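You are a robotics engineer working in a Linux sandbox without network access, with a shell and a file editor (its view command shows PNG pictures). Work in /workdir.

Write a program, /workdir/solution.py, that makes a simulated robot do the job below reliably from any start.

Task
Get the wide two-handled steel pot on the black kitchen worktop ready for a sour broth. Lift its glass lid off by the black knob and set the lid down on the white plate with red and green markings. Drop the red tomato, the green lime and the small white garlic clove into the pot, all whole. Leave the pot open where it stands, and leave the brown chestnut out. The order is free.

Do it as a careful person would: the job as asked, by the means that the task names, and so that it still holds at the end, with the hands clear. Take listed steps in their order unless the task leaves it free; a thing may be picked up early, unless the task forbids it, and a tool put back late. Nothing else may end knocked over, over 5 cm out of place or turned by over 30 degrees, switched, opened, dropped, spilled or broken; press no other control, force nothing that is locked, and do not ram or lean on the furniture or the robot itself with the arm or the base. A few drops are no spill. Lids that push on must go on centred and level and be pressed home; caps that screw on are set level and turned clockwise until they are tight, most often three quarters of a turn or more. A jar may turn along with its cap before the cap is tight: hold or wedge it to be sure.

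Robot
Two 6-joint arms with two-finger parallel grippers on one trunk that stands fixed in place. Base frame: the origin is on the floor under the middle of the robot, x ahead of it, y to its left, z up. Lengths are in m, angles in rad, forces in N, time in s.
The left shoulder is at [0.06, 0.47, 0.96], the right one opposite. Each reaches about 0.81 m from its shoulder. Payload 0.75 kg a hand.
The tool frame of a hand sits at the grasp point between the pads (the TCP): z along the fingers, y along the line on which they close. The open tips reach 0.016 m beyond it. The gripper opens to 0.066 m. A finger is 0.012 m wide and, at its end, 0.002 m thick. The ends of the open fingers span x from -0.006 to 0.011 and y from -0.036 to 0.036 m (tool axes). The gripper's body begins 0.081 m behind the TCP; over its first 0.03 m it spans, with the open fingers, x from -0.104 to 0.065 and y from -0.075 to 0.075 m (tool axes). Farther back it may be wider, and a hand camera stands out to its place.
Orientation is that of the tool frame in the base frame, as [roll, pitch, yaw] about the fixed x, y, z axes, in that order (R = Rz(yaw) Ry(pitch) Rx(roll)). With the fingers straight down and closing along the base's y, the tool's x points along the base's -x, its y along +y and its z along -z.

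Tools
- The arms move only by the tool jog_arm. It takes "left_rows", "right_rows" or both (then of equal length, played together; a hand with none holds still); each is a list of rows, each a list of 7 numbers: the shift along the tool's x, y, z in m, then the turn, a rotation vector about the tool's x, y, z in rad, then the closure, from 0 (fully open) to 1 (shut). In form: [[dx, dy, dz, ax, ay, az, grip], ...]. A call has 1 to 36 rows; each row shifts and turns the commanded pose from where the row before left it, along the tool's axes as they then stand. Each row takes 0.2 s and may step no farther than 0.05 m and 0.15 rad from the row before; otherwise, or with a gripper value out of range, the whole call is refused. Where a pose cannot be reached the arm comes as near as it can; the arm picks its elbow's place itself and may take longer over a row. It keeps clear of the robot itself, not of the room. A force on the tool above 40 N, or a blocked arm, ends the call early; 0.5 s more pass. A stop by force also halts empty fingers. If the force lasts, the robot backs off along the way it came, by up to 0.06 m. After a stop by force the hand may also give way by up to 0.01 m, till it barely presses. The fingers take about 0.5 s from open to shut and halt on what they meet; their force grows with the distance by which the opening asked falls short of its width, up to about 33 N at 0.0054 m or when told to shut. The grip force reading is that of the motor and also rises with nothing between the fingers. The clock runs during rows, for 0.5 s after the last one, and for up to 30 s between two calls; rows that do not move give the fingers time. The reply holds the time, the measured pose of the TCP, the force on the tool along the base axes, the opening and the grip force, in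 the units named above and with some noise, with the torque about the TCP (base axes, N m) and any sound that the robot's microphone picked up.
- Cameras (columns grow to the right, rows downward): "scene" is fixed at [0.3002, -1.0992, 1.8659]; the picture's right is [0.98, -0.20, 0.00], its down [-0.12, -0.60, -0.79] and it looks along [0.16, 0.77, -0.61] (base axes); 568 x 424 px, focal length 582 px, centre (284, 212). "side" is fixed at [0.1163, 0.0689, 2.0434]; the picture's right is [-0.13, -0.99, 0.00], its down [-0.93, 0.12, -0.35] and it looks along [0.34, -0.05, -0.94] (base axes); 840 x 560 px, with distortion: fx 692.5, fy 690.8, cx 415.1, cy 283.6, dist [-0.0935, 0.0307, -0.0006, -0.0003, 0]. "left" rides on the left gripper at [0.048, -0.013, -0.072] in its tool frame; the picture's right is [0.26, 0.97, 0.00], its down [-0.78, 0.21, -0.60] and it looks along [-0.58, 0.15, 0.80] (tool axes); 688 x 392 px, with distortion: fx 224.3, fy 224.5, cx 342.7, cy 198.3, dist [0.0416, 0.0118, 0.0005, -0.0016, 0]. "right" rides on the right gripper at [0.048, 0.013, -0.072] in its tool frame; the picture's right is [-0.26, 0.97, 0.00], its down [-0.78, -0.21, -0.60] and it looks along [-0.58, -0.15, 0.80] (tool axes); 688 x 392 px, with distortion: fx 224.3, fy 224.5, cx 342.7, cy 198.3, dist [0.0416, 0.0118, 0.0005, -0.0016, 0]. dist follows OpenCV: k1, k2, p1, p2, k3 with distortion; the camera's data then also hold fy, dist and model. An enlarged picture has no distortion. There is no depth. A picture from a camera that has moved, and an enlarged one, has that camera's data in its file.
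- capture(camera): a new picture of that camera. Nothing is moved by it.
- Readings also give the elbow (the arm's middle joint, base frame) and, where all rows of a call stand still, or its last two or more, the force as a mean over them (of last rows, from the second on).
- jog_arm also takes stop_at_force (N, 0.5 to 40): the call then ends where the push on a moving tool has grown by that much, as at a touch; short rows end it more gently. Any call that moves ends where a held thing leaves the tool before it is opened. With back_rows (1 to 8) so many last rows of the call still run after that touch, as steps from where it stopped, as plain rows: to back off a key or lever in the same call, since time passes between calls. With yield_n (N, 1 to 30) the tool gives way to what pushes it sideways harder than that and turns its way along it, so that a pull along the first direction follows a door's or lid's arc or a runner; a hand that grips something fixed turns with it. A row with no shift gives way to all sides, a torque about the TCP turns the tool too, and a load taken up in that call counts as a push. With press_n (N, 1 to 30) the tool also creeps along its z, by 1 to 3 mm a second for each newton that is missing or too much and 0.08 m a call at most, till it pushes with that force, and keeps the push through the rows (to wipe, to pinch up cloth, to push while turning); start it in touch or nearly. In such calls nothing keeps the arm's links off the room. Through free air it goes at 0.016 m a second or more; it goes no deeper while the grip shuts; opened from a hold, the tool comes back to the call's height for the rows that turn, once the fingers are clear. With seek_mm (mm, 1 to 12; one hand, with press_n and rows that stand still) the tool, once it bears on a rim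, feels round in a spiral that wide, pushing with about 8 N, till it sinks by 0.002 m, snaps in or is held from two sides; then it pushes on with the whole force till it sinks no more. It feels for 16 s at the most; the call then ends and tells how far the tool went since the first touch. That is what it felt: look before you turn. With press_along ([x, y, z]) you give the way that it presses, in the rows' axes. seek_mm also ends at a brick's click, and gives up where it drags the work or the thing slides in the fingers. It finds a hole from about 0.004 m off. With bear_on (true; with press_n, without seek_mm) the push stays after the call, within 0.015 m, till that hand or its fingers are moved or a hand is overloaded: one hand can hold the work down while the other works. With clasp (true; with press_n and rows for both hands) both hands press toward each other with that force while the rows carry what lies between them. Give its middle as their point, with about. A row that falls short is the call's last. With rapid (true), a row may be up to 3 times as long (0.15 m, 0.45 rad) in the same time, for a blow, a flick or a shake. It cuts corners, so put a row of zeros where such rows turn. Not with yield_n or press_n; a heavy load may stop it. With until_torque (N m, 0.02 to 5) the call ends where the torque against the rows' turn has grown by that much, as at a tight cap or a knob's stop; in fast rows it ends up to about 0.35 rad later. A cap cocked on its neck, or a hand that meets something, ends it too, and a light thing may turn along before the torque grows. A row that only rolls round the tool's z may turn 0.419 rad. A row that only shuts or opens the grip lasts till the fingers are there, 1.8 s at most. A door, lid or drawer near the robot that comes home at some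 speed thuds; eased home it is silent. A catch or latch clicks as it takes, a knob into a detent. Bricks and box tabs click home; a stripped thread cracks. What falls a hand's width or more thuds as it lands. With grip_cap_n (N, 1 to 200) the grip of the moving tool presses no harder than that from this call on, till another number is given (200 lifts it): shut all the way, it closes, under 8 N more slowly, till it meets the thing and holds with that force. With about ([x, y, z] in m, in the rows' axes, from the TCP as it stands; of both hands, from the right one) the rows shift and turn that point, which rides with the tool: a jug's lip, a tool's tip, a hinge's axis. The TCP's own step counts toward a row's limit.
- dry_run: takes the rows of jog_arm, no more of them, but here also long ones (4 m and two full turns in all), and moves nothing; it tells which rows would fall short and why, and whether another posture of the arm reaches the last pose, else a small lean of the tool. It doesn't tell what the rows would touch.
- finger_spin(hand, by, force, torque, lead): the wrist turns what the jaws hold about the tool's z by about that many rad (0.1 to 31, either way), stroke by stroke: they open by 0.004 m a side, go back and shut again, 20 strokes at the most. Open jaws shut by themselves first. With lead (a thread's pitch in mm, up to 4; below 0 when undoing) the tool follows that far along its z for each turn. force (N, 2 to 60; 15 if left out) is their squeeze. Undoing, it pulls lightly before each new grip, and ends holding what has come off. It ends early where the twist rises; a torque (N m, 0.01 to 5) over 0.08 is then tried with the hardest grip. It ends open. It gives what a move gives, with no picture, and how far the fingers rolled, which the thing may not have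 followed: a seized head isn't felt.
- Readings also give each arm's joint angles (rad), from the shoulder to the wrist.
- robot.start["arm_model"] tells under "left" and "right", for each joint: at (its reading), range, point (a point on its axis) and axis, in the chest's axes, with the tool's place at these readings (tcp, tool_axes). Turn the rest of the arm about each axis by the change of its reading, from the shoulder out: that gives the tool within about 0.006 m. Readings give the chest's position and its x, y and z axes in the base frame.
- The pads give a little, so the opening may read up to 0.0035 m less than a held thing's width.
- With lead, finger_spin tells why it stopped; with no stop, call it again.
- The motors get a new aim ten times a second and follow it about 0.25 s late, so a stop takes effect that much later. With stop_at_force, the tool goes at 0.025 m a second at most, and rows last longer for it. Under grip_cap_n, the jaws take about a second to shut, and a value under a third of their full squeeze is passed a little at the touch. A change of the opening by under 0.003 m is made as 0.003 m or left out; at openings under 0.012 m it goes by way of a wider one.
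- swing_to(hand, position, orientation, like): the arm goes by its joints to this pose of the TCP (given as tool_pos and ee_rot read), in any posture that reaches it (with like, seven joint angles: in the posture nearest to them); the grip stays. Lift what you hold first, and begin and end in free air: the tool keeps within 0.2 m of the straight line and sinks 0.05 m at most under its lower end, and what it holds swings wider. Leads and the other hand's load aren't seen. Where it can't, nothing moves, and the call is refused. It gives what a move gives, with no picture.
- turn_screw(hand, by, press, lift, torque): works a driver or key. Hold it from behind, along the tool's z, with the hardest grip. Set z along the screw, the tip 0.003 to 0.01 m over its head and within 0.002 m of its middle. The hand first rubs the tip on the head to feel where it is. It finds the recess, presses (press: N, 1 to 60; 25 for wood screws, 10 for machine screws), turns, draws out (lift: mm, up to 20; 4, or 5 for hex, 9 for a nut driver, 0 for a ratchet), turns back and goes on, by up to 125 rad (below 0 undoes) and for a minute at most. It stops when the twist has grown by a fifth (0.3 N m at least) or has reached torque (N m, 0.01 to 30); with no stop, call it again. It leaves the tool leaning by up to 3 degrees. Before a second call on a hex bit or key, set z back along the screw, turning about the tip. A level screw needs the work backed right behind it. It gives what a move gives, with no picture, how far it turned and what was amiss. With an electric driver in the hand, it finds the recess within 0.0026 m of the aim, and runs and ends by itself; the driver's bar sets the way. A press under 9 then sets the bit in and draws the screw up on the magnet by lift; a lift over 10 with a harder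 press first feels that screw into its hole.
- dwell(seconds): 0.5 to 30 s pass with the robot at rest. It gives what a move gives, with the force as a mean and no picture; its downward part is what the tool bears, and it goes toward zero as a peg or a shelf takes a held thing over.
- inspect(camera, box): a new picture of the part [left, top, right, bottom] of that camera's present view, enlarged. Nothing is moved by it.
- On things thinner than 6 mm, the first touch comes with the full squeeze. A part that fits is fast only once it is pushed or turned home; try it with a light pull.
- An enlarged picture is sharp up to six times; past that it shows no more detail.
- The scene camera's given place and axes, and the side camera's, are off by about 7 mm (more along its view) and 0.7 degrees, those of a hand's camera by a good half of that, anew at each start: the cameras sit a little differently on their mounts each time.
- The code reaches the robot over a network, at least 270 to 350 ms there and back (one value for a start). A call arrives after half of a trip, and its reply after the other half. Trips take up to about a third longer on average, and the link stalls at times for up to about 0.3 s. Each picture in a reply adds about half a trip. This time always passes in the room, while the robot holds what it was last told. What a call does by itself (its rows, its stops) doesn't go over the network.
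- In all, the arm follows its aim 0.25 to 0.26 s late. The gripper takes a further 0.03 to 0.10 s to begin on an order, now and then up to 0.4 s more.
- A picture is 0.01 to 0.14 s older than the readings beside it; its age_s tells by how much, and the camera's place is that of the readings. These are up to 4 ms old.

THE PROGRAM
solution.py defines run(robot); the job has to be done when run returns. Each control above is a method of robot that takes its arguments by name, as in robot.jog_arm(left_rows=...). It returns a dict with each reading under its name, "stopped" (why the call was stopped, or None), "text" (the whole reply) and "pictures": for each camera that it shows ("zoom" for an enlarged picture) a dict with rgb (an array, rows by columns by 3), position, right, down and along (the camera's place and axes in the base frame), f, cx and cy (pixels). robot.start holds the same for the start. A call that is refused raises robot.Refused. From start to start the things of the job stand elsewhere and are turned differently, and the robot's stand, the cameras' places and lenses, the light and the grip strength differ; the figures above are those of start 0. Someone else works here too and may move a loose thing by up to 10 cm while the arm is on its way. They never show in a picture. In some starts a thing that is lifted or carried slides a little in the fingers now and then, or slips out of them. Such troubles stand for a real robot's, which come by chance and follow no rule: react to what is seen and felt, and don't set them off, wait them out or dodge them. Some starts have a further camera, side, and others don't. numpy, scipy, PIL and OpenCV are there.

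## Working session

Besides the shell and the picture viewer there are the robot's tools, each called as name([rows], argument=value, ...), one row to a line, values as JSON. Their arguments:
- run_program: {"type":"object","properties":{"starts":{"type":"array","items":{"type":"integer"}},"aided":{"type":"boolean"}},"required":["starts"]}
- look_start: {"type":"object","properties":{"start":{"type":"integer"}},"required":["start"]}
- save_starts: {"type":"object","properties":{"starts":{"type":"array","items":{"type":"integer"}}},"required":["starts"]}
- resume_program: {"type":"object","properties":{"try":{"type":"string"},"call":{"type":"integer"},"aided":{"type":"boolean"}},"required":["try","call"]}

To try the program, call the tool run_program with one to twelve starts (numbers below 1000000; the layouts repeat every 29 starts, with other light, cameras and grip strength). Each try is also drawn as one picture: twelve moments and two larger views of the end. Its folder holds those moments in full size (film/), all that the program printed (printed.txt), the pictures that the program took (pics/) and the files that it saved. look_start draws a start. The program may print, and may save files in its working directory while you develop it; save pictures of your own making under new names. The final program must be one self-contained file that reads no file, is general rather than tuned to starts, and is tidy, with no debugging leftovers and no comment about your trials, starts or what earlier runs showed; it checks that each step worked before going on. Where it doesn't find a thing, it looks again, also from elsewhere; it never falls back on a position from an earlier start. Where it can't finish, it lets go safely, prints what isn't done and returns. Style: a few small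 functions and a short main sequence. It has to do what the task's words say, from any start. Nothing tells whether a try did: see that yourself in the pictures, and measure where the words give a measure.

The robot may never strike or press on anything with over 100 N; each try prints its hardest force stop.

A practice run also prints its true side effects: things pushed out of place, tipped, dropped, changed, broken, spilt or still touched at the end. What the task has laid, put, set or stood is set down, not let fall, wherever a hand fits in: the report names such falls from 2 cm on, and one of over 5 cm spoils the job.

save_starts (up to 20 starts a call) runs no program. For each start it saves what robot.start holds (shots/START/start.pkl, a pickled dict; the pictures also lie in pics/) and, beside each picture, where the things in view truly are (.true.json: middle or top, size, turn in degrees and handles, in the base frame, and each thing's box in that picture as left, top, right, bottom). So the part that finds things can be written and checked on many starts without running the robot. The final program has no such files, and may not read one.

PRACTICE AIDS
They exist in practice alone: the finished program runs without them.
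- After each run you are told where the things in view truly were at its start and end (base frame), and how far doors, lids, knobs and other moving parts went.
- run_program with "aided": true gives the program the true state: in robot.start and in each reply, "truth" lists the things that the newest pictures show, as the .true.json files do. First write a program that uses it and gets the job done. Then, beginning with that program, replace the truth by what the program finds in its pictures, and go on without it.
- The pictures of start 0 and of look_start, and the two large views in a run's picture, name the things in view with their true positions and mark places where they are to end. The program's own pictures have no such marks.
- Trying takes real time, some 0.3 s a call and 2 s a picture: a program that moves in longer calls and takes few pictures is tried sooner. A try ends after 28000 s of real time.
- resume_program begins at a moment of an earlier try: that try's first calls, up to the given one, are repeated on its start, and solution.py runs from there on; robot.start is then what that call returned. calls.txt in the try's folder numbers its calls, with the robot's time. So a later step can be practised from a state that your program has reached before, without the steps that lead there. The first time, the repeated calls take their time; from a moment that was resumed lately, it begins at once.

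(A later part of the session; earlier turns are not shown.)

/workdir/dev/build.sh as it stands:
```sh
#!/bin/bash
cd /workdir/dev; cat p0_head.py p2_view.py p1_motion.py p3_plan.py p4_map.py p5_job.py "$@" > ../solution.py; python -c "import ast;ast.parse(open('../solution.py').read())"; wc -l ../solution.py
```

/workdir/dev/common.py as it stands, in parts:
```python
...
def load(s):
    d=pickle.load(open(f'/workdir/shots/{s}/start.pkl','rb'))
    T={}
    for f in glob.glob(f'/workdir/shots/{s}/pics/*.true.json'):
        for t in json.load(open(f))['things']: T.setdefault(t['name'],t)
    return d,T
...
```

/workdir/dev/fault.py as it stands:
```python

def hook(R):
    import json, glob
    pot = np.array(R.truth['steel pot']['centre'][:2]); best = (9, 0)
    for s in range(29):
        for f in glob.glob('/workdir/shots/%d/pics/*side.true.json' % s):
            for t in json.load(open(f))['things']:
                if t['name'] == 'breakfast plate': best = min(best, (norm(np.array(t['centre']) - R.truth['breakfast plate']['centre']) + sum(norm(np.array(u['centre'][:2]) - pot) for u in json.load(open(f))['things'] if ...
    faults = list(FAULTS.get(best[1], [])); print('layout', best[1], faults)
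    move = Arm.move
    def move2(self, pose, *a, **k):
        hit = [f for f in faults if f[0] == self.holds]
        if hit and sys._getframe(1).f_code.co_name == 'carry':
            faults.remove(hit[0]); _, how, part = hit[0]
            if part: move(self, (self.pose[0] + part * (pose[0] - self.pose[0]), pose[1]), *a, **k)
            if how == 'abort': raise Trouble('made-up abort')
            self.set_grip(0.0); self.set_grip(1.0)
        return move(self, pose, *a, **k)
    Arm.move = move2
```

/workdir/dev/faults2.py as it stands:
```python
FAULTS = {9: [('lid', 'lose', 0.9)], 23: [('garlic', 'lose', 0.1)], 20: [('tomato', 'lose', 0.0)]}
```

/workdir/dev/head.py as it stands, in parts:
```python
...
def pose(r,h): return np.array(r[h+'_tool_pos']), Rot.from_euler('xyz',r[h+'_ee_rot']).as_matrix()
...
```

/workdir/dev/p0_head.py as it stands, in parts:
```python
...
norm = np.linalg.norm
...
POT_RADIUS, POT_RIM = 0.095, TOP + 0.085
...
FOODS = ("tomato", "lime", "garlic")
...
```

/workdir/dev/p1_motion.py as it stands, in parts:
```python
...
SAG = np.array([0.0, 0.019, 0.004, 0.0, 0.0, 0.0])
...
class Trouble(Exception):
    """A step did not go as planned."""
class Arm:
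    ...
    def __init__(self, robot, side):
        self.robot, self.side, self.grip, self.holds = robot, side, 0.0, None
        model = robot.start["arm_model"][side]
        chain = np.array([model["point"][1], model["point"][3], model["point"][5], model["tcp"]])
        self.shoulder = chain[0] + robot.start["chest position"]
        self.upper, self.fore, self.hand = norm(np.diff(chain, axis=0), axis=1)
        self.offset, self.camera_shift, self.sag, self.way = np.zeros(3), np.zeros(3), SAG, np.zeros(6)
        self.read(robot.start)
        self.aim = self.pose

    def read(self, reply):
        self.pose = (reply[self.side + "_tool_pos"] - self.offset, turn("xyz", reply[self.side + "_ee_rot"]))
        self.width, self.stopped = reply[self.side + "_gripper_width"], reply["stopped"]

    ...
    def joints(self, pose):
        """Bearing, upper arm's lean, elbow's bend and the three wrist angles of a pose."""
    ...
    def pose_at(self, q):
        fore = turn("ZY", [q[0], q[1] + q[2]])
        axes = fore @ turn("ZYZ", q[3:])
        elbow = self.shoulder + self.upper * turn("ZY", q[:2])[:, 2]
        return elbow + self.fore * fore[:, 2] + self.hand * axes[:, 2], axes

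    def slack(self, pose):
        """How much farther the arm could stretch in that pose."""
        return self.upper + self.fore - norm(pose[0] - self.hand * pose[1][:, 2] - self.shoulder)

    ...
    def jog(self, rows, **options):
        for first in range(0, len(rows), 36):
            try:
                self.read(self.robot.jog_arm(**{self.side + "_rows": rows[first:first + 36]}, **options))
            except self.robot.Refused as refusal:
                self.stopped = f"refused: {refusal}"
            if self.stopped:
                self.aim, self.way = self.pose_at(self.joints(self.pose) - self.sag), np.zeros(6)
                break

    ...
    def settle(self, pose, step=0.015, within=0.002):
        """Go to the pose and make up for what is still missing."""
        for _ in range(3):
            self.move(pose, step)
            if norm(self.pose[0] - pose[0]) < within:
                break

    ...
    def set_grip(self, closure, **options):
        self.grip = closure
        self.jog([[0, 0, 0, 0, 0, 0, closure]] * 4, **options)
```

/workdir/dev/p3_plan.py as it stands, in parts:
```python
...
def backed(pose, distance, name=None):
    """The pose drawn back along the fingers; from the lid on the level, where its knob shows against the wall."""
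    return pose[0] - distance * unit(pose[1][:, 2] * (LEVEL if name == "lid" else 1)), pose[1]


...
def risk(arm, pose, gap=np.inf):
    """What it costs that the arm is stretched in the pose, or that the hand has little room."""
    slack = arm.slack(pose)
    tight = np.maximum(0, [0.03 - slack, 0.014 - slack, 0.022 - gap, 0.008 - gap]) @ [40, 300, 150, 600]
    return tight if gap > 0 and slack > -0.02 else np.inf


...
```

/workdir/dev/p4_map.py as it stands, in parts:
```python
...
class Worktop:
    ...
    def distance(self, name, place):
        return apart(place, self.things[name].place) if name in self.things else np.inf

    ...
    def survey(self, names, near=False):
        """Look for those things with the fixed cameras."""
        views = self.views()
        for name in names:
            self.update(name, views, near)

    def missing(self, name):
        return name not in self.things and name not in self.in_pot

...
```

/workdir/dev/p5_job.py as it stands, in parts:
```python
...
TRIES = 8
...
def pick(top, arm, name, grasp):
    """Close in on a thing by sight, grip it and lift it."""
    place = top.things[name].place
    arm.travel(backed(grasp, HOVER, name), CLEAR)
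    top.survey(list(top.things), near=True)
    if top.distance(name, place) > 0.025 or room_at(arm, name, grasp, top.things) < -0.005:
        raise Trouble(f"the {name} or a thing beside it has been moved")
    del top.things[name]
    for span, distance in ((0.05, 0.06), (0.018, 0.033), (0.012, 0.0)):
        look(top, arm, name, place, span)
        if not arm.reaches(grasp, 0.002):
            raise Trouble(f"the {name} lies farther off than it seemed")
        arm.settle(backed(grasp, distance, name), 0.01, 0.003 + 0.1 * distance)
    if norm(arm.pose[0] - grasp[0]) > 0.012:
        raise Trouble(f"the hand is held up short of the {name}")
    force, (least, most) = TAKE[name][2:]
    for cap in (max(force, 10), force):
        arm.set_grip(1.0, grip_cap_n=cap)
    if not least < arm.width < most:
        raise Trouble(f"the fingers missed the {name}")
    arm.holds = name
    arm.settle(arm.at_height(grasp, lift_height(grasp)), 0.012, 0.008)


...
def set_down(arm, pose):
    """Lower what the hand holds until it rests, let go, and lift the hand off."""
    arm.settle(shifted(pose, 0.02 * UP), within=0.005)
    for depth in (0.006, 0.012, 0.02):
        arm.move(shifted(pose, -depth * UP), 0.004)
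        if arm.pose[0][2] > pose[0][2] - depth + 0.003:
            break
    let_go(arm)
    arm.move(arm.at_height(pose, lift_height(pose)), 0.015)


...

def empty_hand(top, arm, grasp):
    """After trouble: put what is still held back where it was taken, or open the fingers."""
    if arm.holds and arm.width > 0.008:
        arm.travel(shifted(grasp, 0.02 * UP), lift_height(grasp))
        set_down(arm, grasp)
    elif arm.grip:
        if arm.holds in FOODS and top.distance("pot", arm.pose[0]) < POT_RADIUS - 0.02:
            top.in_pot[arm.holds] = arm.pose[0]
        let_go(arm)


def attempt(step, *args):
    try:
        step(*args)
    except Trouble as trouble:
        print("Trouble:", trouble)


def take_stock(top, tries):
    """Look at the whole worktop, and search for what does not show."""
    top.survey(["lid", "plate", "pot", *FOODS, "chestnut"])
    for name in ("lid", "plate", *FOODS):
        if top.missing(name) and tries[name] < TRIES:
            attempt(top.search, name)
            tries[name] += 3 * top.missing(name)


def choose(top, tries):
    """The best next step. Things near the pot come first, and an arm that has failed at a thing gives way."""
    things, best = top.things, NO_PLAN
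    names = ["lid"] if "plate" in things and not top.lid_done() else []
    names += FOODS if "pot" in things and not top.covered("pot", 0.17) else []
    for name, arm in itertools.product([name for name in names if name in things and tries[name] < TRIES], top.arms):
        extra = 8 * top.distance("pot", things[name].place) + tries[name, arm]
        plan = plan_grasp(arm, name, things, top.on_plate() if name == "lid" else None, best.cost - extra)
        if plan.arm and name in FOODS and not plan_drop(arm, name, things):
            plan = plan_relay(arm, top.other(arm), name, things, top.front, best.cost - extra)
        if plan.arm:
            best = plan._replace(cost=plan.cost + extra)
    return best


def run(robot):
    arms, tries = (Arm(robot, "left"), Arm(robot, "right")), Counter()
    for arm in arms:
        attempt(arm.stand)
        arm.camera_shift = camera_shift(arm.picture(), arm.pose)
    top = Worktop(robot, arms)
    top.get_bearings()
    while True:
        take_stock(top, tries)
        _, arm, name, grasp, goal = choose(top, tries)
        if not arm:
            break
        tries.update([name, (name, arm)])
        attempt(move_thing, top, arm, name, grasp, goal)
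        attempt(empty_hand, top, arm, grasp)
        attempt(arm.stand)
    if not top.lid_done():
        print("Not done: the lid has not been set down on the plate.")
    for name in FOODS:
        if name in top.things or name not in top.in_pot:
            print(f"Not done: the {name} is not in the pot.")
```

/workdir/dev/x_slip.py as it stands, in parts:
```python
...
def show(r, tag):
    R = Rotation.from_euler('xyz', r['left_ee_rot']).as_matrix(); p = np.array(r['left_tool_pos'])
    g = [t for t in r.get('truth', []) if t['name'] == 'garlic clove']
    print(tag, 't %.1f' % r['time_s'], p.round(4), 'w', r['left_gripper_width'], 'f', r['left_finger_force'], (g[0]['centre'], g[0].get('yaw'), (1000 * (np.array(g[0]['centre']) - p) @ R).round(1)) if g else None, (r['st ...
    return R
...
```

```bash
cd /workdir/dev; mkdir -p old2; cp p*.py old2/; python - <<'E'
import re
def sub(f,a,b):
    s=open(f).read(); assert s.count(a)==1,(f,a,s.count(a)); open(f,'w').write(s.replace(a,b))
sub('p1_motion.py','''                self.aim, self.way = self.pose_at(self.joints(self.pose) - self.sag), np.zeros(6)
''','''                self.aim, self.sag, self.way = self.pose_at(self.joints(self.pose) - SAG), SAG, np.zeros(6)
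''')
sub('p1_motion.py','''        self.robot, self.side, self.grip, self.holds = robot, side, 0.0, None
''','''        self.robot, self.side, self.grip, self.holds, self.margin = robot, side, 0.0, None, 0.0
''')
sub('p3_plan.py','''    slack = arm.slack(pose)
    tight = np.maximum(0, [0.03 - slack, 0.014 - slack, 0.022 - gap, 0.008 - gap]) @ [40, 300, 150, 600]
''','''    slack, spare = arm.slack(pose), gap - arm.margin
    tight = np.maximum(0, [0.03 - slack, 0.014 - slack, 0.022 - spare, 0.008 - spare]) @ [40, 300, 150, 600]
''')
sub('p5_job.py','''        arm.settle(backed(grasp, distance, name), 0.01, 0.003 + 0.1 * distance)
    if norm(arm.pose[0] - grasp[0]) > 0.012:
        raise Trouble(f"the hand is held up short of the {name}")
''','''        pose = backed(grasp, distance, name)
        arm.settle(pose, 0.01, 0.003 + 0.1 * distance)
        if norm(arm.pose[0] - pose[0]) > 0.012:
            arm.margin += 0.01
            raise Trouble(f"the hand is held up short of the {name}")
''')
sub('p5_job.py','''pose[0][2] - depth + 0.003:''','''pose[0][2] - depth + 0.002:''')
sub('p5_job.py','''def empty_hand(top, arm, grasp):''','''def empty_hand(arm, grasp):''')
sub('p5_job.py','''        if arm.holds in FOODS and top.distance("pot", arm.pose[0]) < POT_RADIUS - 0.02:
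            top.in_pot[arm.holds] = arm.pose[0]
''','')
sub('p5_job.py','''attempt(empty_hand, top, arm, grasp)''','''attempt(empty_hand, arm, grasp)''')
s=open('p5_job.py').read()
a=s.index('def take_stock'); b=s.index('def choose')
s=s[:a]+s[b:]
s=s.replace('''def run(robot):''','''def next_step(top, tries):
    """Look at the whole worktop and choose a step; with none left, search for what does not show."""
    top.survey(["lid", "plate", "pot", *FOODS, "chestnut"])
    plan = choose(top, tries)
    for name in ("lid", "plate", *FOODS):
        if not plan.arm and top.missing(name) and tries[name] < TRIES:
            attempt(top.search, name)
            plan = choose(top, tries)
    return plan


def run(robot):''')
s=s.replace('''        take_stock(top, tries)
        _, arm, name, grasp, goal = choose(top, tries)
''','''        _, arm, name, grasp, goal = next_step(top, tries)
''')
open('p5_job.py','w').write(s)
sub('fault.py','''            self.set_grip(0.0); self.set_grip(1.0)
''','''            self.set_grip(0.0); self.set_grip(1.0); raise Trouble('made-up loss')
''')
E
tail -50 p5_job.py; ./build.sh rec.py dropside.py fault.py faults2.py; cat faults1.py
```

```text
    except Trouble as trouble:
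        print("Trouble:", trouble)


def choose(top, tries):
    """The best next step. Things near the pot come first, and an arm that has failed at a thing gives way."""
    things, best = top.things, NO_PLAN
    names = ["lid"] if "plate" in things and not top.lid_done() else []
    names += FOODS if "pot" in things and not top.covered("pot", 0.17) else []
    for name, arm in itertools.product([name for name in names if name in things and tries[name] < TRIES], top.arms):
        extra = 8 * top.distance("pot", things[name].place) + tries[name, arm]
        plan = plan_grasp(arm, name, things, top.on_plate() if name == "lid" else None, best.cost - extra)
        if plan.arm and name in FOODS and not plan_drop(arm, name, things):
            plan = plan_relay(arm, top.other(arm), name, things, top.front, best.cost - extra)
        if plan.arm:
            best = plan._replace(cost=plan.cost + extra)
    return best


def next_step(top, tries):
    """Look at the whole worktop and choose a step; with none left, search for what does not show."""
    top.survey(["lid", "plate", "pot", *FOODS, "chestnut"])
    plan = choose(top, tries)
    for name in ("lid", "plate", *FOODS):
        if not plan.arm and top.missing(name) and tries[name] < TRIES:
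            attempt(top.search, name)
            plan = choose(top, tries)
    return plan


def run(robot):
    arms, tries = (Arm(robot, "left"), Arm(robot, "right")), Counter()
    for arm in arms:
        attempt(arm.stand)
        arm.camera_shift = camera_shift(arm.picture(), arm.pose)
    top = Worktop(robot, arms)
    top.get_bearings()
    while True:
        _, arm, name, grasp, goal = next_step(top, tries)
        if not arm:
            break
        tries.update([name, (name, arm)])
        attempt(move_thing, top, arm, name, grasp, goal)
        attempt(empty_hand, arm, grasp)
        attempt(arm.stand)
    if not top.lid_done():
        print("Not done: the lid has not been set down on the plate.")
    for name in FOODS:
        if name in top.things or name not in top.in_pot:
            print(f"Not done: the {name} is not in the pot.")
833 ../solution.py
FAULTS = {0: [('lid', 'lose', 0), ('tomato', 'abort', 0.6), ('garlic', 'lose', 0.4)],
          1: [('lid', 'lose', 0.12), ('lime', 'lose', 0.3)],
          2: [('lid', 'lose', 0.3)],
          5: [('lid', 'lose', 0.55)],
          9: [('lid', 'lose', 0.85), ('garlic', 'lose', 0.75)],
          16: [('lid', 'abort', 0.7), ('tomato', 'lose', 0.0), ('lime', 'lose', 0.9)]}
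```

```bash
cd /workdir/dev; python - <<'E'
import pickle,numpy as np
o=pickle.load(open('scene_err.pkl','rb'))
e=[(round(1000*np.linalg.norm((r['scene','lid'][1]-r['scene','lid'][0])[:2])),s,s%29,(1000*(r['scene','lid'][1]-r['scene','lid'][0])[:2]).round().tolist()) for s,r in enumerate(o)]
for x in sorted(e,reverse=True)[:16]: print(x)
E
```

```text
(40, 36, 7, [24.0, -31.0])
(35, 37, 8, [34.0, -11.0])
(30, 46, 17, [-1.0, -30.0])
(30, 14, 14, [2.0, -30.0])
(28, 25, 25, [23.0, -16.0])
(25, 53, 24, [17.0, -18.0])
(24, 7, 7, [-0.0, -24.0])
(24, 0, 0, [-6.0, -23.0])
(23, 35, 6, [-15.0, -18.0])
(23, 19, 19, [-23.0, -2.0])
(22, 56, 27, [22.0, 0.0])
(22, 32, 3, [-12.0, 19.0])
(22, 4, 4, [10.0, -20.0])
(22, 1, 1, [17.0, 13.0])
(20, 48, 19, [18.0, -9.0])
(20, 44, 15, [19.0, -6.0])
```

run_program(starts=[0,23,36,37,46,14,25,53,35,19,32,4], aided=true)

```text
start 0: the program ran to its end; ended at 260 s after 111 calls; force stops 0; side effects: none; picture: runs/022_start0/film.png
truly, at the start (base frame, m): steel pot lid middle [0.585, -0.148, 1.028], turned -90.0 degrees; breakfast plate middle [0.59, -0.358, 0.931], turned -90.0 degrees; tomato middle [0.622, 0.056, 0.944], turned -145.0 degrees; steel pot middle [0.585, -0.148, 0.962], turned 0.0 degrees; lime middle [0.52, 0.159, 0.943], turned -116.0 degrees; garlic clove middle [0.497, 0.397, 0.931], turned -63.0 degrees; dishwasher program dial middle [0.5, 0.459, 0.812], turned to 0.0 degrees (shut 0.0, open 240.0); dishwasher power button middle [0.509, 0.522, 0.806], slid to -0.0 (shut 0.0, open 0.002)
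truly, at the end (base frame, m): steel pot lid middle [0.594, -0.364, 0.966], turned -93.0 degrees; breakfast plate middle [0.59, -0.358, 0.931], turned -90.0 degrees; tomato middle [0.575, -0.173, 0.948], turned -156.0 degrees; steel pot middle [0.585, -0.148, 0.962], turned 0.0 degrees; lime middle [0.566, -0.116, 0.947], turned -65.0 degrees; garlic clove middle [0.516, -0.107, 0.934], turned -91.0 degrees; dishwasher program dial middle [0.5, 0.459, 0.812], turned to 0.0 degrees (shut 0.0, open 240.0); dishwasher power button middle [0.509, 0.522, 0.806], slid to -0.0 (shut 0.0, open 0.002)
truly, parts that move: dishwasher program dial turns from 0 (shut) to 240 (open) degrees: 0 at the start, 0 to 0 on the way, 0 at the end; dishwasher power button slides from 0 (shut) to 2 (open) mm: -0 at the start, -0 to -0 on the way, -0 at the end; kitchen top drawer slides from 0 (shut) to 410 (open) mm: 0 at the start, 0 to 0 on the way, 0 at the end; dishwasher start button slides from 0 (shut) to 2 (open) mm: -0 at the start, -0 to -0 on the way, -0 at the end; kettle switch turns from 0 (shut) to 14 (open) degrees: 0 at the start, 0 to 0 on the way, 0 at the end; gas hob front left knob turns from 0 (shut) to 160 (open) degrees: 0 at the start, 0 to 0 on the way, 0 at the end
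layout 0 []
liR toL toR liL gaL calls 111 pictures 38 time 259.0 no side

start 23: the program ran to its end; ended at 272 s after 119 calls; force stops 0; side effects: none; picture: runs/022_start23/film.png
truly, at the start (base frame, m): steel pot lid middle [0.585, -0.073, 1.028], turned -90.0 degrees; breakfast plate middle [0.602, -0.298, 0.931], turned 1.0 degrees; tomato middle [0.663, 0.107, 0.944], turned 36.0 degrees; steel pot middle [0.585, -0.073, 0.962], turned 0.0 degrees; lime middle [0.562, 0.184, 0.943], turned -142.0 degrees; garlic clove middle [0.53, 0.334, 0.931], turned -165.0 degrees
truly, at the end (base frame, m): steel pot lid middle [0.605, -0.291, 0.966], turned -90.0 degrees; breakfast plate middle [0.602, -0.298, 0.931], turned 1.0 degrees; tomato middle [0.558, -0.107, 0.951], turned -12.0 degrees; steel pot middle [0.572, -0.075, 0.962], turned 4.0 degrees; lime middle [0.565, -0.049, 0.947], turned 146.0 degrees; garlic clove middle [0.5, -0.068, 0.934], turned 145.0 degrees
truly, parts that move: dishwasher program dial turns from 0 (shut) to 240 (open) degrees: 0 at the start, 0 to 0 on the way, 0 at the end; kettle switch turns from 0 (shut) to 14 (open) degrees: 0 at the start, 0 to 0 on the way, 0 at the end; dishwasher start button slides from 0 (shut) to 2 (open) mm: -0 at the start, -0 to -0 on the way, -0 at the end; gas hob back left knob turns from 0 (shut) to 160 (open) degrees: 0 at the start, 0 to 0 on the way, 0 at the end; gas hob front left knob turns from 0 (shut) to 160 (open) degrees: 0 at the start, 0 to 0 on the way, 0 at the end; gas hob back right knob turns from 0 (shut) to 160 (open) degrees: 0 at the start, 0 to 0 on the way, 0 at the end; dishwasher power button slides from 0 (shut) to 2 (open) mm: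 -0 at the start, -0 to -0 on the way, -0 at the end; kitchen top drawer slides from 0 (shut) to 410 (open) mm: 0 at the start, 0 to 0 on the way, 0 at the end
layout 23 [('garlic', 'lose', 0.1)]
Trouble: made-up loss
Trouble: the garlic is not where it was seen
liR liL toL gaL gaL gaL calls 119 pictures 41 time 271.4 no side

start 36: the program ran to its end; ended at 253 s after 108 calls; force stops 0; side effects: none; picture: runs/022_start36/film.png
truly, at the start (base frame, m): steel pot lid middle [0.619, -0.086, 1.028], turned 53.0 degrees; breakfast plate middle [0.59, -0.369, 0.931], turned -90.0 degrees; tomato middle [0.575, 0.205, 0.944], turned -140.0 degrees; steel pot middle [0.619, -0.086, 0.962], turned 143.0 degrees; lime middle [0.685, 0.249, 0.943], turned -146.0 degrees; garlic clove middle [0.617, 0.322, 0.931], turned -152.0 degrees
truly, at the end (base frame, m): steel pot lid middle [0.586, -0.371, 0.966], turned 49.0 degrees; breakfast plate middle [0.59, -0.369, 0.931], turned -90.0 degrees; tomato middle [0.617, -0.114, 0.952], turned -142.0 degrees; steel pot middle [0.619, -0.086, 0.962], turned 143.0 degrees; lime middle [0.565, -0.093, 0.95], turned 156.0 degrees; garlic clove middle [0.612, -0.009, 0.931], turned -47.0 degrees; dishwasher program dial middle [0.5, 0.459, 0.812], turned to 0.0 degrees (shut 0.0, open 240.0)
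truly, parts that move: dishwasher program dial turns from 0 (shut) to 240 (open) degrees: 0 at the start, 0 to 0 on the way, 0 at the end; kitchen top drawer slides from 0 (shut) to 410 (open) mm: 0 at the start, 0 to 0 on the way, 0 at the end; kettle switch turns from 0 (shut) to 14 (open) degrees: 0 at the start, 0 to 0 on the way, 0 at the end
layout 7 []
liR toL toL gaL liL calls 108 pictures 37 time 252.4 no side

start 37: the program ran to its end; ended at 343 s after 151 calls; force stops 0; side effects: none; picture: runs/022_start37/film.png
truly, at the start (base frame, m): steel pot lid middle [0.656, -0.101, 1.028], turned -77.0 degrees; breakfast plate middle [0.59, -0.35, 0.931], turned -90.0 degrees; tomato middle [0.557, 0.093, 0.944], turned 74.0 degrees; steel pot middle [0.656, -0.101, 0.962], turned 13.0 degrees; lime middle [0.525, 0.196, 0.943], turned -129.0 degrees; garlic clove middle [0.637, 0.253, 0.931], turned -75.0 degrees; dishwasher program dial middle [0.5, 0.459, 0.812], turned to 0.0 degrees (shut 0.0, open 240.0); dishwasher power button middle [0.509, 0.522, 0.806], slid to -0.0 (shut 0.0, open 0.002)
truly, at the end (base frame, m): steel pot lid middle [0.582, -0.348, 0.966], turned -78.0 degrees; breakfast plate middle [0.59, -0.35, 0.931], turned -90.0 degrees; tomato middle [0.64, -0.121, 0.948], turned 53.0 degrees; steel pot middle [0.656, -0.101, 0.962], turned 13.0 degrees; lime middle [0.72, -0.117, 0.947], turned 80.0 degrees; garlic clove middle [0.621, -0.09, 0.934], turned -97.0 degrees; dishwasher program dial middle [0.5, 0.459, 0.812], turned to 0.0 degrees (shut 0.0, open 240.0); dishwasher power button middle [0.509, 0.522, 0.806], slid to -0.0 (shut 0.0, open 0.002)
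truly, parts that move: dishwasher program dial turns from 0 (shut) to 240 (open) degrees: 0 at the start, 0 to 0 on the way, 0 at the end; dishwasher power button slides from 0 (shut) to 2 (open) mm: -0 at the start, -0 to -0 on the way, -0 at the end; kitchen top drawer slides from 0 (shut) to 410 (open) mm: 0 at the start, 0 to 0 on the way, 0 at the end; kettle switch turns from 0 (shut) to 14 (open) degrees: 0 at the start, 0 to 0 on the way, 0 at the end; dishwasher start button slides from 0 (shut) to 2 (open) mm: -0 at the start, -0 to -0 on the way, -0 at the end
layout 8 []
liR toL toR gaL gaR liL liR calls 151 pictures 49 time 342.1 no side

start 46: the program ran to its end; ended at 364 s after 161 calls; force stops 0; side effects: none; picture: runs/022_start46/film.png
truly, at the start (base frame, m): steel pot lid middle [0.686, -0.144, 1.028], turned -99.0 degrees; breakfast plate middle [0.615, -0.419, 0.931], turned -85.0 degrees; tomato middle [0.57, 0.105, 0.944], turned 70.0 degrees; steel pot middle [0.686, -0.144, 0.962], turned -9.0 degrees; lime middle [0.56, 0.19, 0.943], turned -90.0 degrees; garlic clove middle [0.606, 0.301, 0.931], turned 131.0 degrees
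truly, at the end (base frame, m): steel pot lid middle [0.619, -0.411, 0.966], turned -97.0 degrees; breakfast plate middle [0.614, -0.418, 0.931], turned -86.0 degrees; tomato middle [0.664, -0.165, 0.948], turned 39.0 degrees; steel pot middle [0.686, -0.144, 0.962], turned -9.0 degrees; lime middle [0.633, -0.108, 0.949], turned -166.0 degrees; garlic clove middle [0.714, -0.127, 0.931], turned -180.0 degrees; dishwasher program dial middle [0.5, 0.359, 0.812], turned to 0.0 degrees (shut 0.0, open 240.0)
truly, parts that move: dishwasher power button slides from 0 (shut) to 2 (open) mm: -0 at the start, -0 to -0 on the way, -0 at the end; dishwasher program dial turns from 0 (shut) to 240 (open) degrees: 0 at the start, 0 to 0 on the way, 0 at the end; gas hob front left knob turns from 0 (shut) to 160 (open) degrees: 0 at the start, 0 to 0 on the way, 0 at the end; kitchen top drawer slides from 0 (shut) to 410 (open) mm: 0 at the start, 0 to 0 on the way, 0 at the end; kettle switch turns from 0 (shut) to 14 (open) degrees: 0 at the start, 0 to 0 on the way, 0 at the end; gas hob back left knob turns from 0 (shut) to 160 (open) degrees: 0 at the start, 0 to 0 on the way, 0 at the end
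layout 17 []
Trouble: the garlic is not where it was seen
liR toL toR gaL liL liR gaL gaR calls 161 pictures 51 time 363.8 no side

start 14: the program ran to its end; ended at 297 s after 131 calls; force stops 0; side effects: none; picture: runs/022_start14/film.png
truly, at the start (base frame, m): steel pot lid middle [0.637, -0.166, 1.028], turned 88.0 degrees; breakfast plate middle [0.576, -0.408, 0.931], turned -80.0 degrees; tomato middle [0.538, -0.005, 0.944], turned -7.0 degrees; steel pot middle [0.637, -0.166, 0.962], turned 178.0 degrees; lime middle [0.588, 0.077, 0.943], turned -21.0 degrees; garlic clove middle [0.582, 0.407, 0.931], turned -138.0 degrees
truly, at the end (base frame, m): steel pot lid middle [0.57, -0.42, 0.966], turned 87.0 degrees; breakfast plate middle [0.576, -0.408, 0.931], turned -80.0 degrees; tomato middle [0.642, -0.182, 0.948], turned -29.0 degrees; steel pot middle [0.637, -0.166, 0.962], turned 178.0 degrees; lime middle [0.588, -0.194, 0.947], turned -133.0 degrees; garlic clove middle [0.621, -0.234, 0.931], turned -56.0 degrees; gas hob front left knob middle [0.605, 0.625, 0.94], turned to 0.0 degrees (shut 0.0, open 160.0)
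truly, parts that move: gas hob front left knob turns from 0 (shut) to 160 (open) degrees: 0 at the start, 0 to 0 on the way, 0 at the end; dishwasher power button slides from 0 (shut) to 2 (open) mm: -0 at the start, -0 to -0 on the way, -0 at the end; dishwasher program dial turns from 0 (shut) to 240 (open) degrees: 0 at the start, 0 to 0 on the way, 0 at the end; oven temperature dial turns from 0 (shut) to 260 (open) degrees: 0 at the start, 0 to 0 on the way, 0 at the end; kitchen top drawer slides from 0 (shut) to 410 (open) mm: 0 at the start, 0 to 0 on the way, 0 at the end; kettle switch turns from 0 (shut) to 14 (open) degrees: 0 at the start, 0 to 0 on the way, 0 at the end; gas hob back left knob turns from 0 (shut) to 160 (open) degrees: 0 at the start, 0 to 0 on the way, 0 at the end; gas hob back right knob turns from 0 (shut) to 160 (open) degrees: 0 at the start, 0 to 0 on the way, 0 at the end
layout 14 []
liR toR liL liR gaL gaR calls 131 pictures 42 time 296.3 no side

start 25: the program ran to its end; ended at 202 s after 90 calls; force stops 1, the hardest at 40 N; side effects: none; picture: runs/022_start25/film.png
truly, at the start (base frame, m): steel pot lid middle [0.594, 0.045, 1.028], turned -172.0 degrees; breakfast plate middle [0.59, -0.245, 0.931], turned -90.0 degrees; tomato middle [0.622, 0.237, 0.944], turned -83.0 degrees; steel pot middle [0.594, 0.045, 0.962], turned -82.0 degrees; lime middle [0.644, 0.323, 0.943], turned 161.0 degrees; garlic clove middle [0.631, 0.391, 0.931], turned 67.0 degrees; dishwasher start button middle [0.509, 0.277, 0.806], slid to -0.0 (shut 0.0, open 0.002)
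truly, at the end (base frame, m): steel pot lid middle [0.598, -0.234, 0.966], turned -165.0 degrees; breakfast plate middle [0.59, -0.245, 0.931], turned -90.0 degrees; tomato middle [0.568, 0.053, 0.948], turned -69.0 degrees; steel pot middle [0.593, 0.044, 0.962], turned -82.0 degrees; lime middle [0.646, 0.079, 0.946], turned 108.0 degrees; garlic clove middle [0.575, 0.018, 0.934], turned 34.0 degrees; dishwasher program dial middle [0.5, 0.559, 0.812], turned to 0.0 degrees (shut 0.0, open 240.0)
truly, parts that move: dishwasher start button slides from 0 (shut) to 2 (open) mm: -0 at the start, -0 to -0 on the way, -0 at the end; dishwasher program dial turns from 0 (shut) to 240 (open) degrees: 0 at the start, 0 to 0 on the way, 0 at the end; kitchen top drawer slides from 0 (shut) to 410 (open) mm: 0 at the start, 0 to 0 on the way, 0 at the end; kettle switch turns from 0 (shut) to 14 (open) degrees: 0 at the start, 0 to 0 on the way, 0 at the end
layout 25 []
[call 18 stopped: stopped in row 4 (right hand): the force on the tool passed its limit at 40 N (the reading]
liR toL liL gaL calls 90 pictures 32 time 201.2 no side

start 53: the program ran to its end; ended at 389 s after 160 calls; force stops 0; side effects: none; picture: runs/022_start53/film.png
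truly, at the start (base frame, m): steel pot lid middle [0.656, -0.126, 1.028], turned 3.0 degrees; breakfast plate middle [0.665, -0.417, 0.931], turned 155.0 degrees; tomato middle [0.673, 0.111, 0.944], turned 34.0 degrees; steel pot middle [0.656, -0.126, 0.962], turned 93.0 degrees; lime middle [0.61, 0.217, 0.943], turned -90.0 degrees; garlic clove middle [0.655, 0.374, 0.931], turned 141.0 degrees
truly, at the end (base frame, m): steel pot lid middle [0.674, -0.42, 0.966], turned 1.0 degrees; breakfast plate middle [0.665, -0.417, 0.931], turned 155.0 degrees; tomato middle [0.654, -0.122, 0.948], turned 31.0 degrees; steel pot middle [0.656, -0.126, 0.962], turned 93.0 degrees; lime middle [0.616, -0.157, 0.947], turned -41.0 degrees; garlic clove middle [0.587, -0.114, 0.931], turned 90.0 degrees; gas hob front left knob middle [0.655, 0.675, 0.94], turned to 0.0 degrees (shut 0.0, open 160.0); dishwasher power button middle [0.559, 0.372, 0.806], slid to -0.0 (shut 0.0, open 0.002); dishwasher program dial middle [0.55, 0.309, 0.812], turned to 0.0 degrees (shut 0.0, open 240.0)
truly, parts that move: gas hob front left knob turns from 0 (shut) to 160 (open) degrees: 0 at the start, 0 to 0 on the way, 0 at the end; dishwasher power button slides from 0 (shut) to 2 (open) mm: -0 at the start, -0 to -0 on the way, -0 at the end; dishwasher program dial turns from 0 (shut) to 240 (open) degrees: 0 at the start, 0 to 0 on the way, 0 at the end; kitchen top drawer slides from 0 (shut) to 410 (open) mm: 0 at the start, 0 to 0 on the way, 0 at the end; kettle switch turns from 0 (shut) to 14 (open) degrees: 0 at the start, 0 to 0 on the way, 0 at the end; gas hob back left knob turns from 0 (shut) to 160 (open) degrees: 0 at the start, 0 to 0 on the way, 0 at the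 end; oven temperature dial turns from 0 (shut) to 260 (open) degrees: 0 at the start, 0 to 0 on the way, 0 at the end; gas hob back right knob turns from 0 (shut) to 160 (open) degrees: 0 at the start, 0 to 0 on the way, 0 at the end
layout 24 []
Trouble: the garlic is not where it was seen
liR toL toR liL liR gaL gaL gaR calls 160 pictures 51 time 387.9 no side

start 35: the program ran to its end; ended at 256 s after 113 calls; force stops 0; side effects: none; picture: runs/022_start35/film.png
truly, at the start (base frame, m): steel pot lid middle [0.585, -0.148, 1.028], turned -90.0 degrees; breakfast plate middle [0.59, -0.358, 0.931], turned -90.0 degrees; tomato middle [0.581, 0.057, 0.944], turned -101.0 degrees; steel pot middle [0.585, -0.148, 0.962], turned 0.0 degrees; lime middle [0.535, 0.209, 0.943], turned 147.0 degrees; garlic clove middle [0.498, 0.347, 0.931], turned -134.0 degrees; dishwasher program dial middle [0.5, 0.459, 0.812], turned to 0.0 degrees (shut 0.0, open 240.0); dishwasher power button middle [0.509, 0.522, 0.806], slid to -0.0 (shut 0.0, open 0.002)
truly, at the end (base frame, m): steel pot lid middle [0.592, -0.357, 0.966], turned -89.0 degrees; breakfast plate middle [0.59, -0.358, 0.931], turned -90.0 degrees; tomato middle [0.53, -0.174, 0.952], turned -48.0 degrees; steel pot middle [0.585, -0.148, 0.962], turned 0.0 degrees; lime middle [0.582, -0.103, 0.947], turned 95.0 degrees; garlic clove middle [0.509, -0.119, 0.932], turned 154.0 degrees; dishwasher program dial middle [0.5, 0.459, 0.812], turned to 0.0 degrees (shut 0.0, open 240.0); dishwasher power button middle [0.509, 0.522, 0.806], slid to -0.0 (shut 0.0, open 0.002)
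truly, parts that move: dishwasher program dial turns from 0 (shut) to 240 (open) degrees: 0 at the start, 0 to 0 on the way, 0 at the end; dishwasher power button slides from 0 (shut) to 2 (open) mm: -0 at the start, -0 to -0 on the way, -0 at the end; kitchen top drawer slides from 0 (shut) to 410 (open) mm: 0 at the start, 0 to 0 on the way, 0 at the end; kettle switch turns from 0 (shut) to 14 (open) degrees: 0 at the start, 0 to 0 on the way, 0 at the end; dishwasher start button slides from 0 (shut) to 2 (open) mm: -0 at the start, -0 to -0 on the way, -0 at the end
layout 0 []
liR toL toR liL gaL calls 113 pictures 38 time 255.1 no side

start 19: the program ran to its end; ended at 220 s after 98 calls; force stops 0; side effects: none; picture: runs/022_start19/film.png
truly, at the start (base frame, m): steel pot lid middle [0.602, 0.02, 1.028], turned 115.0 degrees; breakfast plate middle [0.578, -0.272, 0.931], turned -15.0 degrees; tomato middle [0.577, 0.227, 0.944], turned 164.0 degrees; steel pot middle [0.602, 0.02, 0.962], turned -155.0 degrees; lime middle [0.56, 0.33, 0.943], turned -90.0 degrees; garlic clove middle [0.645, 0.462, 0.931], turned -160.0 degrees; dishwasher start button middle [0.509, 0.177, 0.806], slid to -0.0 (shut 0.0, open 0.002)
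truly, at the end (base frame, m): steel pot lid middle [0.576, -0.266, 0.966], turned 114.0 degrees; breakfast plate middle [0.576, -0.27, 0.931], turned -13.0 degrees; tomato middle [0.636, -0.028, 0.948], turned -116.0 degrees; steel pot middle [0.602, 0.02, 0.962], turned -155.0 degrees; lime middle [0.591, 0.046, 0.947], turned -57.0 degrees; garlic clove middle [0.543, 0.001, 0.931], turned 62.0 degrees; dishwasher program dial middle [0.5, 0.459, 0.812], turned to 0.0 degrees (shut 0.0, open 240.0)
truly, parts that move: dishwasher start button slides from 0 (shut) to 2 (open) mm: -0 at the start, -0 to -0 on the way, -0 at the end; dishwasher program dial turns from 0 (shut) to 240 (open) degrees: 0 at the start, 0 to 0 on the way, 0 at the end; dishwasher power button slides from 0 (shut) to 2 (open) mm: -0 at the start, -0 to -0 on the way, -0 at the end; kitchen top drawer slides from 0 (shut) to 410 (open) mm: 0 at the start, 0 to 0 on the way, 0 at the end; kettle switch turns from 0 (shut) to 14 (open) degrees: 0 at the start, 0 to 0 on the way, 0 at the end; gas hob front left knob turns from 0 (shut) to 160 (open) degrees: 0 at the start, 0 to 0 on the way, 0 at the end; gas hob back left knob turns from 0 (shut) to 160 (open) degrees: 0 at the start, 0 to 0 on the way, 0 at the end; gas hob back right knob turns from 0 (shut) to 160 (open) degrees: 0 at the start, 0 to 0 on the way, 0 at the end
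layout 19 []
Trouble: the tomato is not where it was seen
liR toL toL liL gaL calls 98 pictures 36 time 219.0 no side

start 32: the program ran to its end; ended at 288 s after 127 calls; force stops 0; side effects: none; picture: runs/022_start32/film.png
truly, at the start (base frame, m): steel pot lid middle [0.585, -0.184, 1.028], turned -90.0 degrees; breakfast plate middle [0.626, -0.432, 0.931], turned 153.0 degrees; tomato middle [0.578, 0.032, 0.944], turned 2.0 degrees; steel pot middle [0.585, -0.184, 0.962], turned 0.0 degrees; lime middle [0.56, 0.166, 0.943], turned -90.0 degrees; garlic clove middle [0.582, 0.428, 0.931], turned 67.0 degrees; gas hob front left knob middle [0.605, 0.625, 0.94], turned to 0.0 degrees (shut 0.0, open 160.0); dishwasher power button middle [0.509, 0.322, 0.806], slid to -0.0 (shut 0.0, open 0.002)
truly, at the end (base frame, m): steel pot lid middle [0.622, -0.418, 0.966], turned -89.0 degrees; breakfast plate middle [0.626, -0.432, 0.931], turned 153.0 degrees; tomato middle [0.579, -0.18, 0.951], turned -1.0 degrees; steel pot middle [0.585, -0.184, 0.962], turned 0.0 degrees; lime middle [0.6, -0.121, 0.947], turned -45.0 degrees; garlic clove middle [0.533, -0.208, 0.934], turned -23.0 degrees; gas hob front left knob middle [0.605, 0.625, 0.94], turned to 0.0 degrees (shut 0.0, open 160.0); dishwasher program dial middle [0.5, 0.259, 0.812], turned to 0.0 degrees (shut 0.0, open 240.0); oven temperature dial middle [0.507, 0.68, 0.808], turned to 0.0 degrees (shut 0.0, open 260.0); gas hob back left knob middle [0.725, 0.625, 0.94], turned to 0.0 degrees (shut 0.0, open 160.0)
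truly, parts that move: gas hob front left knob turns from 0 (shut) to 160 (open) degrees: 0 at the start, 0 to 0 on the way, 0 at the end; dishwasher power button slides from 0 (shut) to 2 (open) mm: -0 at the start, -0 to -0 on the way, -0 at the end; dishwasher program dial turns from 0 (shut) to 240 (open) degrees: 0 at the start, 0 to 0 on the way, 0 at the end; oven temperature dial turns from 0 (shut) to 260 (open) degrees: 0 at the start, 0 to 0 on the way, 0 at the end; gas hob back left knob turns from 0 (shut) to 160 (open) degrees: 0 at the start, 0 to 0 on the way, 0 at the end; kitchen top drawer slides from 0 (shut) to 410 (open) mm: 0 at the start, 0 to 0 on the way, 0 at the end; kettle switch turns from 0 (shut) to 14 (open) degrees: 0 at the start, 0 to 0 on the way, 0 at the end; gas hob back right knob turns from 0 (shut) to 160 (open) degrees: 0 at the start, 0 to 0 on the way, 0 at the end
layout 3 []
liR toR liL liR gaL gaR calls 127 pictures 42 time 287.2 no side

start 4: the program ran to its end; ended at 302 s after 129 calls; force stops 0; side effects: none; picture: runs/022_start4/film.png
truly, at the start (base frame, m): steel pot lid middle [0.664, -0.172, 1.028], turned -84.0 degrees; breakfast plate middle [0.599, -0.418, 0.931], turned -100.0 degrees; tomato middle [0.529, -0.001, 0.944], turned -134.0 degrees; steel pot middle [0.664, -0.172, 0.962], turned 6.0 degrees; lime middle [0.64, 0.159, 0.943], turned -96.0 degrees; garlic clove middle [0.679, 0.363, 0.931], turned 55.0 degrees; dishwasher power button middle [0.509, 0.422, 0.806], slid to -0.0 (shut 0.0, open 0.002); dishwasher program dial middle [0.5, 0.359, 0.812], turned to 0.0 degrees (shut 0.0, open 240.0)
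truly, at the end (base frame, m): steel pot lid middle [0.6, -0.432, 0.966], turned -89.0 degrees; breakfast plate middle [0.599, -0.418, 0.931], turned -99.0 degrees; tomato middle [0.638, -0.19, 0.948], turned -156.0 degrees; steel pot middle [0.664, -0.172, 0.962], turned 6.0 degrees; lime middle [0.728, -0.169, 0.947], turned -63.0 degrees; garlic clove middle [0.692, -0.166, 0.935], turned -2.0 degrees; dishwasher program dial middle [0.5, 0.359, 0.812], turned to 0.0 degrees (shut 0.0, open 240.0); gas hob front left knob middle [0.605, 0.725, 0.94], turned to 0.0 degrees (shut 0.0, open 160.0)
truly, parts that move: dishwasher power button slides from 0 (shut) to 2 (open) mm: -0 at the start, -0 to -0 on the way, -0 at the end; dishwasher program dial turns from 0 (shut) to 240 (open) degrees: 0 at the start, 0 to 0 on the way, 0 at the end; gas hob front left knob turns from 0 (shut) to 160 (open) degrees: 0 at the start, 0 to 0 on the way, 0 at the end; kitchen top drawer slides from 0 (shut) to 410 (open) mm: 0 at the start, 0 to 0 on the way, 0 at the end; dishwasher start button slides from 0 (shut) to 2 (open) mm: -0 at the start, -0 to -0 on the way, -0 at the end; kettle switch turns from 0 (shut) to 14 (open) degrees: 0 at the start, 0 to 0 on the way, 0 at the end; gas hob back left knob turns from 0 (shut) to 160 (open) degrees: 0 at the start, 0 to 0 on the way, 0 at the end; gas hob back right knob turns from 0 (shut) to 160 (open) degrees: 0 at the start, 0 to 0 on the way, 0 at the end
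layout 4 []
liR toR liL liR gaL gaR calls 129 pictures 42 time 301.4 no side
```

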